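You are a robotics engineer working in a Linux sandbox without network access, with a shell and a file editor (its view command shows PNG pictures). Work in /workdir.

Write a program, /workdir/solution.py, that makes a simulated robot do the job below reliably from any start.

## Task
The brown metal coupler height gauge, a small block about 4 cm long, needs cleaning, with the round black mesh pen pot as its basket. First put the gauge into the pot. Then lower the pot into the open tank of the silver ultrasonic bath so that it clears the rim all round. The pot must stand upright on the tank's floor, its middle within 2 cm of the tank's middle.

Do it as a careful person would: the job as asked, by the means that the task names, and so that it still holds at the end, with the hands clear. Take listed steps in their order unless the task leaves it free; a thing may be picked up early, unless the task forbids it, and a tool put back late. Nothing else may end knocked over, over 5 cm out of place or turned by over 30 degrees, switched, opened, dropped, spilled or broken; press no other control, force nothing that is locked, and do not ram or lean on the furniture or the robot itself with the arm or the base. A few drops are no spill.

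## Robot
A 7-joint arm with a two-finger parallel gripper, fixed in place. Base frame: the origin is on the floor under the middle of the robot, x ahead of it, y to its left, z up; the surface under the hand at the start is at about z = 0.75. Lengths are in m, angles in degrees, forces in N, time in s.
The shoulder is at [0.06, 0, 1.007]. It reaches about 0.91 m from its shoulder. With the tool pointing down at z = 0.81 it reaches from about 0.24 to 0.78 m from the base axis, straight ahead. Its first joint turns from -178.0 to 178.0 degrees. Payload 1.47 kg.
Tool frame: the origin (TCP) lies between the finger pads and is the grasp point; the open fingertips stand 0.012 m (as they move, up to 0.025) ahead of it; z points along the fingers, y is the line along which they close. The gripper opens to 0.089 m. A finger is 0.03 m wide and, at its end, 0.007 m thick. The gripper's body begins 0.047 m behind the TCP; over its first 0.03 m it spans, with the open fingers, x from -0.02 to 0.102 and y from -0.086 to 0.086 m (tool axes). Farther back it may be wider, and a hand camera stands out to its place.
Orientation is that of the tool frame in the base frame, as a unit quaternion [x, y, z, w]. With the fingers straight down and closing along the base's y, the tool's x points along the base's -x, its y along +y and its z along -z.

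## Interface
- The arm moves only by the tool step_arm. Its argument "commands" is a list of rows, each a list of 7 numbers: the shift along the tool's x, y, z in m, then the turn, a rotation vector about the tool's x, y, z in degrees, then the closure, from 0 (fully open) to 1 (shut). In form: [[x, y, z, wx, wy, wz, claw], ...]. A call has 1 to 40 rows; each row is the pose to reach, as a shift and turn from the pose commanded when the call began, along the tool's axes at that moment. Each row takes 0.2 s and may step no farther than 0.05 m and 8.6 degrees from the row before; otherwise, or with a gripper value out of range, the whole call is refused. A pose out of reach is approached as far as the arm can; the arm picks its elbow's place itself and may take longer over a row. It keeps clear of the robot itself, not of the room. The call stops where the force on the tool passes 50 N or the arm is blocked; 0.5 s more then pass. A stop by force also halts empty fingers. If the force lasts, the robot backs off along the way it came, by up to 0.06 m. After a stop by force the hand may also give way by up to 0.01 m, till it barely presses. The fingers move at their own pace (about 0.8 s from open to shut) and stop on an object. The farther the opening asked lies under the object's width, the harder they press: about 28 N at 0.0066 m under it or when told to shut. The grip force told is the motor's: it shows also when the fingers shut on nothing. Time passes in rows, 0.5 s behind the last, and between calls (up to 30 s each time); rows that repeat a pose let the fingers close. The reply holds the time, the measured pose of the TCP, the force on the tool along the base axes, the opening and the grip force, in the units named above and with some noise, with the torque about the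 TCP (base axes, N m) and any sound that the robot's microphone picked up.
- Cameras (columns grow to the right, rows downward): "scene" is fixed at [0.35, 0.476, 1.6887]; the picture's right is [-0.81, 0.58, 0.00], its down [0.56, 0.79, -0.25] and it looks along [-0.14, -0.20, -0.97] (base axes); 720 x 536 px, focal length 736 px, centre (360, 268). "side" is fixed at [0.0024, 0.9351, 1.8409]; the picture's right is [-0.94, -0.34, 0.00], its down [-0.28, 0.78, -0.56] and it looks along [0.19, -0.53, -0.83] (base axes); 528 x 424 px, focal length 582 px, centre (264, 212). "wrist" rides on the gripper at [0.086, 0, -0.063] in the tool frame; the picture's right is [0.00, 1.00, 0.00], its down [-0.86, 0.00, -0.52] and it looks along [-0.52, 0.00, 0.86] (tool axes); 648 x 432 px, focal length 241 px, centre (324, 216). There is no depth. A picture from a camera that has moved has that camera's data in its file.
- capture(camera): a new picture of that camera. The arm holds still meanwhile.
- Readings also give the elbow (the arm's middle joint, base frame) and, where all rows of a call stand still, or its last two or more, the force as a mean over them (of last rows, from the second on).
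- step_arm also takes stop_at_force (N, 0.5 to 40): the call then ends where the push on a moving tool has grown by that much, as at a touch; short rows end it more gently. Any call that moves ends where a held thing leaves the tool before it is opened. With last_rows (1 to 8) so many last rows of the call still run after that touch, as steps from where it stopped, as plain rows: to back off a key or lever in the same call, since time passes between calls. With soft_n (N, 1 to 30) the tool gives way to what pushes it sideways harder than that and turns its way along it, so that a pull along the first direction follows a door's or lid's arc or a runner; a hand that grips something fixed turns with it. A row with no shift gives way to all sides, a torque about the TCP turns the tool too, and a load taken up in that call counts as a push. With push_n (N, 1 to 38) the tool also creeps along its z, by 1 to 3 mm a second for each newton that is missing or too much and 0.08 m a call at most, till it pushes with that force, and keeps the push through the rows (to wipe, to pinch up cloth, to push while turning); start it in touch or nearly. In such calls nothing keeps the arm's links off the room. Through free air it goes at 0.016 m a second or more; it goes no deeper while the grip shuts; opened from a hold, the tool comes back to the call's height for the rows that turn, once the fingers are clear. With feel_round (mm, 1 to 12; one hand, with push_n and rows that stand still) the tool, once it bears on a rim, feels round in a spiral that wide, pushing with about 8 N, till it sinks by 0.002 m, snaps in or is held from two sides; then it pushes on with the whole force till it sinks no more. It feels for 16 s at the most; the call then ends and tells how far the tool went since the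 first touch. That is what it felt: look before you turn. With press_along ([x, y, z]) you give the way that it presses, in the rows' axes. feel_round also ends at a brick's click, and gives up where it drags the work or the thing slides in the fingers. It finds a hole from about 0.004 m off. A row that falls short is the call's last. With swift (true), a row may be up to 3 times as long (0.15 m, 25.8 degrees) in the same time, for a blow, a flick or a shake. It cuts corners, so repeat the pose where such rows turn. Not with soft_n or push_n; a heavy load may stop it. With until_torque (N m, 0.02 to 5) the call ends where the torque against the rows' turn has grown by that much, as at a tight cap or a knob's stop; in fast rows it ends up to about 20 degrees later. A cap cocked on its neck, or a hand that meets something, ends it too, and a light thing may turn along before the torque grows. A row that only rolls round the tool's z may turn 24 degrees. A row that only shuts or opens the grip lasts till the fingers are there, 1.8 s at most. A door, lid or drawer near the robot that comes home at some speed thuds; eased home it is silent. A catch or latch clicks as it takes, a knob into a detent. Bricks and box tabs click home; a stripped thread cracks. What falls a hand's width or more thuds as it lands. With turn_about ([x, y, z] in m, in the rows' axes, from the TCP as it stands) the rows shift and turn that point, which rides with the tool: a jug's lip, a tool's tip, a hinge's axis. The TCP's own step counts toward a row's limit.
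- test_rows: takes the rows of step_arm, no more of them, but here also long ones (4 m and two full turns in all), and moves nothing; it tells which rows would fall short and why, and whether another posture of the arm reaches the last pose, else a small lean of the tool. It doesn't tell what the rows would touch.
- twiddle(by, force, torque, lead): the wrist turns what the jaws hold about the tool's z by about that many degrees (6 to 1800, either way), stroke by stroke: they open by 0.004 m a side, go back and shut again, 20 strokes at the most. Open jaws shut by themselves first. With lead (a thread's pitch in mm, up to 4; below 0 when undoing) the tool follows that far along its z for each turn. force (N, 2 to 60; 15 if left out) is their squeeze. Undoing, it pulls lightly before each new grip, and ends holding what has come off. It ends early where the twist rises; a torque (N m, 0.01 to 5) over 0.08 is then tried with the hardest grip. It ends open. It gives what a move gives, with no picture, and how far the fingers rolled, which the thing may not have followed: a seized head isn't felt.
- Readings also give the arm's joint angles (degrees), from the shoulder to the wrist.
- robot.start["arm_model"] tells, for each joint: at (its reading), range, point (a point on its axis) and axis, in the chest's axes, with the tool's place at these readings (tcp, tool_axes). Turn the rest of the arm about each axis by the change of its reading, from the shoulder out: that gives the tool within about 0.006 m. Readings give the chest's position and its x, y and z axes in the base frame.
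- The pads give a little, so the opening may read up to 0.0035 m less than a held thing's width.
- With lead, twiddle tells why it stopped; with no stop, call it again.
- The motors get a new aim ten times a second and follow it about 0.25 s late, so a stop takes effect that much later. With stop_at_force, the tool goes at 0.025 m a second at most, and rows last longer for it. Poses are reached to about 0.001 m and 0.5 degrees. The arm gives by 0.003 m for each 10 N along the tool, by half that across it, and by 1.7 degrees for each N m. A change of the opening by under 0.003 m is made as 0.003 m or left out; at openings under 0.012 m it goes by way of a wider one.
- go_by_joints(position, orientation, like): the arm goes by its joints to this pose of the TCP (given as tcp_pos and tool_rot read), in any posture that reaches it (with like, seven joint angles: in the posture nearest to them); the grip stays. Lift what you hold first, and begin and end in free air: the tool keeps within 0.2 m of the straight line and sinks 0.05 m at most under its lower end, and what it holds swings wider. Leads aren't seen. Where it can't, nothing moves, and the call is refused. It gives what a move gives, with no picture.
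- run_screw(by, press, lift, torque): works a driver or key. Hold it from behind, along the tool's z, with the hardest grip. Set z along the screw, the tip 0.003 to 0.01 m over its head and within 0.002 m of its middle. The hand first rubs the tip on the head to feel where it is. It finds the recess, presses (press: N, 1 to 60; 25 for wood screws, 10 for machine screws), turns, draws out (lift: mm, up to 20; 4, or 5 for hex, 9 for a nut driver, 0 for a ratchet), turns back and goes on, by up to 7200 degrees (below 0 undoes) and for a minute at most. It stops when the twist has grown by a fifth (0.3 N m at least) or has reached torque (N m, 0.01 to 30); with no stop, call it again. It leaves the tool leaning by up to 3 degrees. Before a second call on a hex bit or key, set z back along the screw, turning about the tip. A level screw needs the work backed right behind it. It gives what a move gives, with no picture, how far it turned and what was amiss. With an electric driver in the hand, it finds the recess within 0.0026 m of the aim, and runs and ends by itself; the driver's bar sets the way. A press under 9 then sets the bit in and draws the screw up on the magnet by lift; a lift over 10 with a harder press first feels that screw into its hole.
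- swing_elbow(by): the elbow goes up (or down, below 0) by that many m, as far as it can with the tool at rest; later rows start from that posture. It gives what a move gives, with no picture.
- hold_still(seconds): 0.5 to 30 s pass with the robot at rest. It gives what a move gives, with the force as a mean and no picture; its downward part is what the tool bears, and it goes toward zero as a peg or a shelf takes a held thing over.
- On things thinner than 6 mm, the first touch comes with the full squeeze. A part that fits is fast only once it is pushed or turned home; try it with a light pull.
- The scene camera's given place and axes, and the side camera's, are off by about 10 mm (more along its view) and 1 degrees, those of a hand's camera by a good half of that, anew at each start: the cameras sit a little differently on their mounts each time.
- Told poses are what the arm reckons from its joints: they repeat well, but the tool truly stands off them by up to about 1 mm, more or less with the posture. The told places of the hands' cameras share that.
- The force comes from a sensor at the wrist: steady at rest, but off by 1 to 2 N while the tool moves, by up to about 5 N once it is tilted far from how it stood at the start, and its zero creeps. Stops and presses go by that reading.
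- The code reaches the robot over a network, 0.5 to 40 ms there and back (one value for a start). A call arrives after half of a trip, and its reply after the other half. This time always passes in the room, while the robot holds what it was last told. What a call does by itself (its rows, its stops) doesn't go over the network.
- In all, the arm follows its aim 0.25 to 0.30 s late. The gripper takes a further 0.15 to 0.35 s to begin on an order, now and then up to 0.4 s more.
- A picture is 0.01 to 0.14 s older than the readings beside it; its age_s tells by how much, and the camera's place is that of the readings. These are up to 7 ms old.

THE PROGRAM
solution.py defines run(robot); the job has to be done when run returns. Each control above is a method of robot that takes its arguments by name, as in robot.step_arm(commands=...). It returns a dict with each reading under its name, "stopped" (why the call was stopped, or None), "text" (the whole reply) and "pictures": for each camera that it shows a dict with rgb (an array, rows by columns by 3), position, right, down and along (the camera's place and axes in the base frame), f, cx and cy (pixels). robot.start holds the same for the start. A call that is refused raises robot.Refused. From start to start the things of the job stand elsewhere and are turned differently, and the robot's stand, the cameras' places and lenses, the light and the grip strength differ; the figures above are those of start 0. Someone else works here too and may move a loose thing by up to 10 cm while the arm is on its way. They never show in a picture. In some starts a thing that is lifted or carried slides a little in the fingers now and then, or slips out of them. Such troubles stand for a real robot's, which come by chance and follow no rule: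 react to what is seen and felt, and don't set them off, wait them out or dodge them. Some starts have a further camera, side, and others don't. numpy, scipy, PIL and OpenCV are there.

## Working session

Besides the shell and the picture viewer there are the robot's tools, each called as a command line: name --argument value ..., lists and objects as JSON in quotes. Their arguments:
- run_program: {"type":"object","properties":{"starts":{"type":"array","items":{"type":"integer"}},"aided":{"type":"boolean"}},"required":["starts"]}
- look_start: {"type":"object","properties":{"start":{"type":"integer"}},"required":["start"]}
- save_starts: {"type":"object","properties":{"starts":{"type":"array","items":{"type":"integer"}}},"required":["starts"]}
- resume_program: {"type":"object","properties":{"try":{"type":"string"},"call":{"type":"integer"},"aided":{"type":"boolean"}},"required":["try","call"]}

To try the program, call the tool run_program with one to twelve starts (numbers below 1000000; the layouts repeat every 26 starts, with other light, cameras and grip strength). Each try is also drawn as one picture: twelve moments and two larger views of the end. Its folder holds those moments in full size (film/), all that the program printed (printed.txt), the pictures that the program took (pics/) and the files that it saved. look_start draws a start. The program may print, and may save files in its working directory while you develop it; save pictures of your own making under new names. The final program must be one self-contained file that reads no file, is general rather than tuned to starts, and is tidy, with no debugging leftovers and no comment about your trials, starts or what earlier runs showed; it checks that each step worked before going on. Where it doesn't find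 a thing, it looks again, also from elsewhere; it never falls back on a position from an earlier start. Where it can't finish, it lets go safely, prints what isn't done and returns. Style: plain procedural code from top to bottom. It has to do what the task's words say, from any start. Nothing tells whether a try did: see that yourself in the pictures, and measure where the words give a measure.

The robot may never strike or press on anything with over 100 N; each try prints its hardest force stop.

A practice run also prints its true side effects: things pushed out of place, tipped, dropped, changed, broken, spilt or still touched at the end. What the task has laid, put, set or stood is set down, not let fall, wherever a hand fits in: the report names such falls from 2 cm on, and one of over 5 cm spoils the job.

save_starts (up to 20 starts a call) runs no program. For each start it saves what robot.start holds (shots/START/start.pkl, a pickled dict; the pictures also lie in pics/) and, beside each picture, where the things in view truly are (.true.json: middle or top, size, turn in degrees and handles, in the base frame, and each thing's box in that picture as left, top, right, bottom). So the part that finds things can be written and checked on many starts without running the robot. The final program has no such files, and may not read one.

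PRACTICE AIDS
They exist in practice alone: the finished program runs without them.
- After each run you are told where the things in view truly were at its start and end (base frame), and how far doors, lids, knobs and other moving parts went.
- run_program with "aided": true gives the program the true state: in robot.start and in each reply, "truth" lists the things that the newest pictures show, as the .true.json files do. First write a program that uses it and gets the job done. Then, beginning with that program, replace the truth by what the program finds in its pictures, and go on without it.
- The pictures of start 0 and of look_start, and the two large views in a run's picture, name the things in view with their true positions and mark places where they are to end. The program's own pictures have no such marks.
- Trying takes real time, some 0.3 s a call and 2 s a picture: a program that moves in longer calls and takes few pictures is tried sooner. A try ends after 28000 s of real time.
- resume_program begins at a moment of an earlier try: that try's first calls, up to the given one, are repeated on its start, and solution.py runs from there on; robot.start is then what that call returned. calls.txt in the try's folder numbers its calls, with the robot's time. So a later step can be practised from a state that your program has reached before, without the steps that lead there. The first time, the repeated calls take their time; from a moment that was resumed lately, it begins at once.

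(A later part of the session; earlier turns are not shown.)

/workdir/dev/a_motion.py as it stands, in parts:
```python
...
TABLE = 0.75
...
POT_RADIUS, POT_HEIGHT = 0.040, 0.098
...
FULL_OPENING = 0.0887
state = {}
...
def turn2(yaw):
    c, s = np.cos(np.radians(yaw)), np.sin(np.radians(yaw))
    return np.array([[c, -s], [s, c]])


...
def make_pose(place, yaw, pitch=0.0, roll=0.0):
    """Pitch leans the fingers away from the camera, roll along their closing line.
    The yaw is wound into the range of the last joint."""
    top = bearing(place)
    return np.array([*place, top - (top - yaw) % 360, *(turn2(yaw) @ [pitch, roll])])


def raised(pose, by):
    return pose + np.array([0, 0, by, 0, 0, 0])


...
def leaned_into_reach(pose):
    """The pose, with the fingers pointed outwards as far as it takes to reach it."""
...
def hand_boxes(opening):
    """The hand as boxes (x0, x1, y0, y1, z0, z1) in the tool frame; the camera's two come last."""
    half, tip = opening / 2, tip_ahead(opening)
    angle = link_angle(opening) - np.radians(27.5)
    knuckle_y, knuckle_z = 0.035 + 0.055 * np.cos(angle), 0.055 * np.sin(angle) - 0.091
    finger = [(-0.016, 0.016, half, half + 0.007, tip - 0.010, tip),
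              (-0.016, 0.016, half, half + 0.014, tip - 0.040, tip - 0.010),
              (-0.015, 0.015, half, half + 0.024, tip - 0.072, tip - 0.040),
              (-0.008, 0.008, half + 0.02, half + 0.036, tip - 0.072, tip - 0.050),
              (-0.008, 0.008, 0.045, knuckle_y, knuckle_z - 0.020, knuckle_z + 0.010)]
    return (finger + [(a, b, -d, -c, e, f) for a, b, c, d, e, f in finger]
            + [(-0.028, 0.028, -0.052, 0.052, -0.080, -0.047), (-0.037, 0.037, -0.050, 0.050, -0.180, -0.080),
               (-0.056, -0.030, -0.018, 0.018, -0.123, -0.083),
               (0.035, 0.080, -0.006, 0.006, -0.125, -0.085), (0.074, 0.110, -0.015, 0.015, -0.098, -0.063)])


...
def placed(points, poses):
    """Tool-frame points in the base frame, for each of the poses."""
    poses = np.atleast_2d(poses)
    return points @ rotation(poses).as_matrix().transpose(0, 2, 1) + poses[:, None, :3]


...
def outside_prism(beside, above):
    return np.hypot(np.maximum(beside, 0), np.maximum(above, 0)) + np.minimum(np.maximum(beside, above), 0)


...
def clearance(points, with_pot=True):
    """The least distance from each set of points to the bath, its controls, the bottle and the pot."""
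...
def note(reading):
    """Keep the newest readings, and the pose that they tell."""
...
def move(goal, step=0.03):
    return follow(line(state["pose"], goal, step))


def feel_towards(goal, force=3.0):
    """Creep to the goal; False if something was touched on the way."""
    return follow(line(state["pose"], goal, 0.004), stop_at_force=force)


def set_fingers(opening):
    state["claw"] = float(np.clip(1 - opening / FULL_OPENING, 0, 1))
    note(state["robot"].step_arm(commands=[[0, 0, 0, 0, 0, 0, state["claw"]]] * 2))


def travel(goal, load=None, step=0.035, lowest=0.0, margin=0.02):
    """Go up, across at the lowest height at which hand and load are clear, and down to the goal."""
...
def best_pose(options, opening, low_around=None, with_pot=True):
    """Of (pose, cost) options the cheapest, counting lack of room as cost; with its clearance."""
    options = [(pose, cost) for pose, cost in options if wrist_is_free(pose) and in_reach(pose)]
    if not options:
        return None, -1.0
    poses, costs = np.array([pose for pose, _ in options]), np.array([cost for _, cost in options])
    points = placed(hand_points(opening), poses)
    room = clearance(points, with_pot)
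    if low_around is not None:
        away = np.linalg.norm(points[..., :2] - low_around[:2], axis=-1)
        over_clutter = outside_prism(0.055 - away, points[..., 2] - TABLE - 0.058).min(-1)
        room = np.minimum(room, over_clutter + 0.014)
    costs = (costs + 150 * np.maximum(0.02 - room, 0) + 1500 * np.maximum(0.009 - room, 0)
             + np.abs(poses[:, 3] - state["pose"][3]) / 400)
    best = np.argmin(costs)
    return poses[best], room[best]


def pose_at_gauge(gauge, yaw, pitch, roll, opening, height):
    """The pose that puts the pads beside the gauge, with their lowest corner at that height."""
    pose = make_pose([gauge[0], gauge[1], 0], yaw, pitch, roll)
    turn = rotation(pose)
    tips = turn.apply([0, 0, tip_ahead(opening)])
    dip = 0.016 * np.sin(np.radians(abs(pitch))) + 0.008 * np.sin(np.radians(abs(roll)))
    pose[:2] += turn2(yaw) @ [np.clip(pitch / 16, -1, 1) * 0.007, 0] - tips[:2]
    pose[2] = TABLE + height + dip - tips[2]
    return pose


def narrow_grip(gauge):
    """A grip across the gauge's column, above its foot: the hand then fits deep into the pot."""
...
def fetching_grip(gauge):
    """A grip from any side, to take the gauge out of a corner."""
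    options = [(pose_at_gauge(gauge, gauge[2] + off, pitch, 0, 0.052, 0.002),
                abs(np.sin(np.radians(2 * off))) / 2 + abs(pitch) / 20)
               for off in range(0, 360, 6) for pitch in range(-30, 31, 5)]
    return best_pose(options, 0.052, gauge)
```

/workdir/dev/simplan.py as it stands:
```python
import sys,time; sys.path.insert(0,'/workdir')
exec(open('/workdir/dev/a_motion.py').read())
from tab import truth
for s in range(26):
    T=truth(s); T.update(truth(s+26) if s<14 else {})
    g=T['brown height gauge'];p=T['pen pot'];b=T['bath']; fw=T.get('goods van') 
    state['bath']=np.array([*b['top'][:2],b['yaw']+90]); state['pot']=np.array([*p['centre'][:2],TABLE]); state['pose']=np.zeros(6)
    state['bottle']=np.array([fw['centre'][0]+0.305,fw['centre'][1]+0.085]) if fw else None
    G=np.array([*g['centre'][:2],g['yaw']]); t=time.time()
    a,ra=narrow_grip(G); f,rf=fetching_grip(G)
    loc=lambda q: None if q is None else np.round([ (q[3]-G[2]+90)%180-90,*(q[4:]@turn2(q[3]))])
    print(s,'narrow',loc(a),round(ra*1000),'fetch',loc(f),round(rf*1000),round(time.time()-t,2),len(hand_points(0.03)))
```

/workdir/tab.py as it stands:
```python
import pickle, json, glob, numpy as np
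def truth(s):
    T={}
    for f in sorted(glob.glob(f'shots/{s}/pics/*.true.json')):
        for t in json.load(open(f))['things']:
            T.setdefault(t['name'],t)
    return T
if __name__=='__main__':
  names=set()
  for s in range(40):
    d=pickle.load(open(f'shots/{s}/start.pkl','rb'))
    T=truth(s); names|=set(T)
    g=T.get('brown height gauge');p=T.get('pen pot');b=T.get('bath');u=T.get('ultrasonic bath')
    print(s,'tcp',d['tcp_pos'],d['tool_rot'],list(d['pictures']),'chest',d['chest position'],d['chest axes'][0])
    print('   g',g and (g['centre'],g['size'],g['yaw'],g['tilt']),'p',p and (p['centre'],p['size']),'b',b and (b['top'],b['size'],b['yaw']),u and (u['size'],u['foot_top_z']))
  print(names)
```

```bash
cd /workdir; python3 - <<'E'
s=open('dev/a_motion.py').read()
s=s.replace("""        over_clutter = outside_prism(0.055 - away, points[..., 2] - TABLE - 0.058).min(-1)
        room = np.minimum(room, over_clutter + 0.014)
""","""        over_clutter = outside_prism(0.06 - away, points[..., 2] - TABLE - 0.058).min(-1)
        costs = costs + 300 * np.maximum(-over_clutter, 0)
        room = np.minimum(room, over_clutter + 0.022)
""")
s=s.replace("(0.074, 0.110, -0.015, 0.015, -0.098, -0.063)])","(0.074, 0.101, -0.015, 0.015, -0.098, -0.064),\n               (0.101, 0.110, -0.015, 0.015, -0.092, -0.076)])")
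s=s.replace("the camera's two come last","the camera's three come last")
s=s.replace("150 * np.maximum(0.02 - room, 0)","150 * np.maximum(0.016 - room, 0)")
open('dev/a_motion.py','w').write(s)
E
python3 dev/simplan.py
cat > dev/simplan2.py <<'E'
import sys,time; sys.path.insert(0,'/workdir')
exec(open('/workdir/dev/a_motion.py').read())
rng=np.random.default_rng(0); res=[]
state['pose']=np.zeros(6)
while len(res)<300:
    ox,oy=rng.choice([-0.05,0,0,0.05],2)
    state['bath']=np.array([0.447+ox,0.465+oy,0.]); state['bottle']=np.array([0.465+ox,0.655+oy])
    p=np.array([rng.uniform(0.245,0.295)+ox,rng.uniform(0.36,0.62)+oy,TABLE]); state['pot']=p
    G=np.array([rng.uniform(0.23,0.42)+ox,rng.uniform(0.35,0.72)+oy,rng.uniform(0,180)])
    if clearance(np.array([[G[0],G[1],0.755]]))<0.03: continue
    a,ra=narrow_grip(G); f,rf=fetching_grip(G)
    res.append((ra,rf))
    if max(ra,rf)<0.008: print(np.round(G-[ox,oy,0],3),np.round(p[:2]-[ox,oy],3),ox,oy,round(ra*1000),round(rf*1000))
res=np.array(res); print((res[:,0]>=0.009).mean(),(res.max(1)>=0.008).mean(),(res.max(1)>=0.003).mean())
E
python3 dev/simplan2.py
```

```text
0 narrow [8. 0. 0.] 13 fetch [-72.   0.   0.] 19 0.26 548
1 narrow [ 8. 18.  5.] 14 fetch [60. 15.  0.] 15 0.28 548
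2 narrow [16. 12.  5.] 9 fetch [-90.  10.   0.] 17 0.22 548
3 narrow [0. 0. 0.] 24 fetch [-90.   0.   0.] 19 0.21 548
4 narrow [-0. -6. -0.] 28 fetch [-0. -5. -0.] 19 0.13 548
5 narrow [0. 0. 0.] 14 fetch [12.  0.  0.] 17 0.26 548
6 narrow [0. 0. 0.] 19 fetch [0. 0. 0.] 16 0.29 548
7 narrow [0. 0. 0.] 28 fetch [-90.   0.   0.] 19 0.33 548
8 narrow [0. 0. 0.] 28 fetch [-90.   0.   0.] 19 0.21 548
9 narrow [-0.  6.  0.] 14 fetch [6. 5. 0.] 16 0.3 548
10 narrow [ 0. 12.  0.] 20 fetch [ 0. 10.  0.] 16 0.29 548
11 narrow [ -8.  18. -10.] -2 fetch [90. 10. -0.] 17 0.31 548
12 narrow [ 0. 12. 10.] 17 fetch [36. 20.  0.] 12 0.15 548
13 narrow [0. 0. 0.] 28 fetch [-90.   0.   0.] 19 0.29 548
14 narrow [0. 0. 0.] 28 fetch [-90.   0.   0.] 19 0.33 548
15 narrow [ 0. 18.  5.] 5 fetch [ 6. 20.  0.] 8 0.32 548
16 narrow [8. 6. 5.] 24 fetch [-90. -10.   0.] 19 0.15 548
17 narrow [-16.  18.   0.] 10 fetch [-84.   5.  -0.] 15 0.33 548
18 narrow [ 0. 12. -0.] 13 fetch [12.  5.  0.] 15 0.26 548
19 narrow [ 0. -0. 10.] 11 fetch [24. 15.  0.] 10 0.27 548
20 narrow [0. 0. 0.] 28 fetch [0. 0. 0.] 19 0.27 548
21 narrow [ 0. -0.  5.] 24 fetch [-90.  -5.   0.] 19 0.17 548
22 narrow [ 0. -6.  0.] 28 fetch [ 0. -5.  0.] 19 0.15 548
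23 narrow [-16. -18.  10.] -5 fetch [-78.  15.  -0.] 3 0.28 548
24 narrow [ 0.  6. -0.] 15 fetch [ 0.  5. -0.] 14 0.25 548
25 narrow [0. 0. 0.] 18 fetch [0. 0. 0.] 18 0.27 548
[  0.394   0.713 172.298] [0.293 0.364] 0.05 0.05 -1000 -1000
[ 0.419  0.467 32.888] [0.271 0.45 ] 0.0 0.05 -13 -13
[ 0.376  0.689 22.933] [0.269 0.597] 0.05 0.05 -1000 -4
[ 0.291  0.645 40.559] [0.284 0.568] 0.05 0.0 0 6
[  0.364   0.654 176.729] [0.288 0.396] 0.0 0.0 3 7
[  0.305   0.425 168.823] [0.249 0.471] 0.0 0.0 -4 -10
[  0.418   0.448 149.525] [0.245 0.444] 0.05 -0.05 -13 -11
[0.397 0.681 8.688] [0.264 0.403] -0.05 0.05 -6 -7
[ 0.396  0.698 47.136] [0.287 0.381] -0.05 0.0 -4 4
[ 0.377  0.657 46.719] [0.269 0.62 ] 0.0 0.0 1 -4
[ 0.344  0.642 33.733] [0.268 0.588] 0.0 0.05 -6 -9
[ 0.32   0.398 65.894] [0.249 0.563] 0.0 0.05 -5 3
[ 0.319  0.657 94.301] [0.275 0.583] 0.05 0.0 6 5
[ 0.31   0.715 74.779] [0.273 0.614] 0.0 0.0 5 -1
[  0.317   0.367 145.714] [0.272 0.436] 0.0 0.0 2 -1
[ 0.387  0.666 19.231] [0.263 0.597] -0.05 0.0 6 -1
[ 0.316  0.391 53.326] [0.275 0.532] 0.0 0.0 -1 8
[ 0.392  0.652 24.402] [0.268 0.393] 0.0 0.05 -14 -14
[ 0.36   0.635 71.749] [0.283 0.539] 0.0 0.0 3 -2
[ 0.325  0.472 62.535] [0.275 0.368] 0.0 0.0 -8 1
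[  0.291   0.662 173.148] [0.246 0.602] 0.05 0.0 -6 4
[ 0.394  0.631 62.578] [0.284 0.582] 0.05 0.0 -14 -14
[0.418 0.441 7.349] [0.245 0.369] 0.05 -0.05 -11 -11
[ 0.365  0.665 81.704] [0.267 0.42 ] 0.0 0.0 7 7
[  0.318   0.588 119.988] [0.25  0.539] 0.0 0.0 -10 -3
[ 0.319  0.4   48.083] [0.251 0.381] 0.0 0.0 -8 -10
[  0.393   0.673 121.621] [0.263 0.605] -0.05 0.0 4 2
[  0.3     0.719 150.408] [0.277 0.591] 0.0 0.05 -1000 3
[ 0.419  0.476 92.824] [0.288 0.552] 0.0 0.0 -13 -13
[ 0.381  0.675 11.168] [0.261 0.536] 0.05 0.0 2 -4
[ 0.299  0.452 37.46 ] [0.273 0.373] 0.0 0.05 5 5
[ 0.291  0.478 68.865] [0.27  0.546] 0.0 0.05 5 -1
[  0.381   0.694 125.786] [0.263 0.517] 0.0 0.05 -1000 6
[ 0.335  0.64  74.664] [0.284 0.391] -0.05 0.05 3 7
[  0.305   0.66  146.22 ] [0.282 0.584] 0.0 0.0 -10 7
[ 0.31   0.409 72.584] [0.253 0.464] 0.0 0.05 -7 -8
[ 0.303  0.639 98.245] [0.292 0.569] 0.0 0.05 0 0
[0.293 0.442 2.368] [0.294 0.524] 0.0 0.0 -1 5
[ 0.368  0.654 64.067] [0.254 0.59 ] 0.0 0.05 -6 -9
[ 0.386  0.671 60.823] [0.275 0.468] 0.0 0.0 3 -1
[  0.418   0.438 118.853] [0.267 0.423] -0.05 0.0 -14 -11
[  0.396   0.693 154.186] [0.28  0.475] 0.0 0.0 5 1
[0.408 0.702 2.127] [0.259 0.595] 0.05 -0.05 -3 -2
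[ 0.376  0.638 16.4  ] [0.287 0.555] 0.0 0.05 -14 -13
[ 0.31   0.448 29.755] [0.252 0.373] 0.05 0.05 4 1
[ 0.417  0.475 71.42 ] [0.269 0.588] 0.0 -0.05 -14 -11
[ 0.307  0.439 33.724] [0.247 0.398] 0.0 0.0 -3 -10
[0.419 0.475 6.457] [0.279 0.568] 0.05 -0.05 -11 -12
[ 0.312  0.603 38.893] [0.245 0.559] 0.0 0.05 7 4
[ 0.375  0.642 89.573] [0.288 0.526] -0.05 0.05 -11 -10
[ 0.384  0.639 79.492] [0.273 0.491] -0.05 0.0 -7 -6
[  0.42    0.483 133.91 ] [0.261 0.443] -0.05 -0.05 -14 -12
[0.328 0.475 7.691] [0.287 0.402] 0.0 0.0 -9 -11
0.72 0.8233333333333334 0.89
```

```bash
cd /workdir; python3 - <<'E'
s=open('dev/a_motion.py').read()
s=s.replace("[np.clip(pitch / 16, -1, 1) * 0.007, 0]","[0.014 * np.sin(np.radians(pitch)), 0]")
open('dev/a_motion.py','w').write(s)
E
cat > dev/collect.py <<'E'

import pickle
TR={}; LOG=[]
def snap(tag,cam='wrist'):
    r=state['robot'].capture(camera=cam)
    for t in r['truth']: TR[t['name']]=t
    p=dict(r['pictures'][cam]); rgb=p.pop('rgb')
    p.update(tag=tag,png=cv2.imencode('.png',rgb)[1],pose=state['pose'].copy(),opening=state['opening'],truth={k:dict(v) for k,v in TR.items()},seen=[t['name'] for t in r['truth']],cam=cam)
    LOG.append(p); pickle.dump(LOG,open('log.pkl','wb'))
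    b=TR.get('bath'); 
    if b: state['bath']=np.array([*b['top'][:2],b['yaw']+90])
    t=TR.get('pen pot')
    if t: state['pot']=np.array([*t['centre'][:2],t['foot_top_z'][0]])
    t=TR.get('wash bottle')
    if t: state['bottle']=np.array(t['centre'][:2])-[0.014,0]
    t=TR.get('brown height gauge')
    if t: state['gauge']=np.array([*t['centre'][:2],t['yaw']])
def say(tag):
    g=TR['brown height gauge']; p=TR['pen pot']
    print(tag,np.round(state['pose'],3).tolist(),state['opening'],(state['stopped'] or '')[:50],'| g',g['centre'],g['yaw'],g['tilt'],'p',p['centre'],p['tilt'])
SURVEY=[((0.26,0.42,1.10),0,0),((0.30,0.46,1.10),35,-10),((0.37,0.42,1.12),0,-18),((0.31,0.50,1.10),-60,0),((0.32,0.46,1.12),-110,-10),((0.27,0.44,1.10),-170,0)]
def pot_grip():
    pot=state['pot']
    return best_pose([(make_pose([pot[0],pot[1],pot[2]+POT_HEIGHT-0.013],yaw,pitch),abs(pitch)/10+abs(yaw-state['bath'][2])/400) for yaw in range(-180,180,10) for pitch in (0,-8,8,16,-16)],FULL_OPENING,with_pot=False)
def run(robot):
    state.update(robot=robot,claw=0.0); note(robot.start)
    for t in robot.start['truth']: TR[t['name']]=t
    move(raised(state['pose'],max(0,1.08-state['pose'][2]))); set_fingers(0.034)
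    for k,(p,y,pi) in enumerate(SURVEY):
        move(make_pose(p,y,pi),0.04); snap('survey')
    for attempt in range(6):
        G=state['gauge'].copy(); pose,room=narrow_grip(G); op=0.034
        if room<0.008: pose,room=fetching_grip(G); op=0.052
        print('grip',op,room)
        set_fingers(op)
        travel(raised(pose,0.11)); snap('g110'); say('g110')
        if np.linalg.norm(state['gauge'][:2]-G[:2])>0.003: continue
        move(raised(pose,0.045)); snap('g45'); say('g45')
        if np.linalg.norm(state['gauge'][:2]-G[:2])>0.003: continue
        ok=feel_towards(pose); say('down')
        set_fingers(0); say('shut')
        move(raised(pose,0.02),0.01); snap('held'); say('held')
        if state['opening']<0.004: set_fingers(0.034); move(raised(pose,0.11)); snap('lost'); continue
        if op>0.04:
            spot=pose.copy(); spot[:2]=(0.28,0.63) if G[0]>0.3 else (0.275,0.66)
            travel(raised(spot,0.02),step=0.015,margin=0.003); feel_towards(spot); set_fingers(op); move(raised(spot,0.11)); snap('moved'); say('moved'); continue
        pot=state['pot']
        w=state['opening']
        pose,room=best_pose([(make_pose([pot[0],pot[1],pot[2]+0.065+(w+0.007)/2],yaw,pitch),abs(pitch)/5) for yaw in range(-180,180,10) for pitch in (0,-8,8)],w+0.007,with_pot=False)
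        ok=travel(raised(pose,0.07),step=0.02); snap('overpot'); say('overpot')
        if not ok: set_fingers(0.034); move(raised(state['pose'],0.1)); snap('lost'); say('lost'); continue
        pose[:2]=state['pot'][:2]; travel(raised(pose,0.06),step=0.02)
        feel_towards(pose); say('in'); set_fingers(w+0.007); move(raised(pose,0.12),0.02); 
        break
    for attempt in range(4):
        pose,room=pot_grip(); set_fingers(FULL_OPENING)
        pot=state['pot'].copy()
        look=make_pose([pot[0],pot[1],1.0],pose[3],-15); look[:3]+=np.array([pot[0],pot[1],1.03])-placed(np.array([[0.086,0,-0.063]]),look)[0,0]
        travel(look); snap('potview'); say('potview')
        travel(raised(pose,0.06)); snap('p60'); say('p60')
        if np.linalg.norm(state['pot'][:2]-pot[:2])>0.002: continue
        feel_towards(pose); say('round'); set_fingers(0); say('shut')
        if state['opening']<0.07: set_fingers(FULL_OPENING); move(raised(pose,0.1)); snap('lost'); continue
        b=state['bath']; pitch=(pose[4:]@turn2(pose[3]))[0]
        goal=make_pose([b[0],b[1],pose[2]+0.06],b[2],pitch)
        ok=move(raised(pose,0.2),0.015) and move(raised(goal,0.14),0.015); snap('overbath'); say('overbath')
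        if not ok:
            set_fingers(0.034); move(raised(state['pose'],max(0,1.08-state['pose'][2]))); say('lost')
            for k,(p,y,pi) in enumerate(SURVEY[:4]):
                move(make_pose(p,y,pi),0.04); snap('lostpot')
            say('lostpot'); return
        b=state['bath']; goal=make_pose([b[0],b[1],pose[2]+0.06],b[2],pitch); move(raised(goal,0.14),0.015)
        move(raised(goal,0.03),0.012); say('lower'); feel_towards(raised(goal,-0.01)); say('down'); set_fingers(FULL_OPENING)
        move(raised(state['pose'],0.1),0.015); snap('above')
        look=make_pose([b[0],b[1],1.0],pose[3],-10); look[:3]+=np.array([b[0]-0.015,b[1],1.09])-placed(np.array([[0.086,0,-0.063]]),look)[0,0]
        move(leaned_into_reach(look)); snap('final'); say('final')
        break
E
cat dev/a_motion.py dev/collect.py > solution.py
```

```text
(no output)
```

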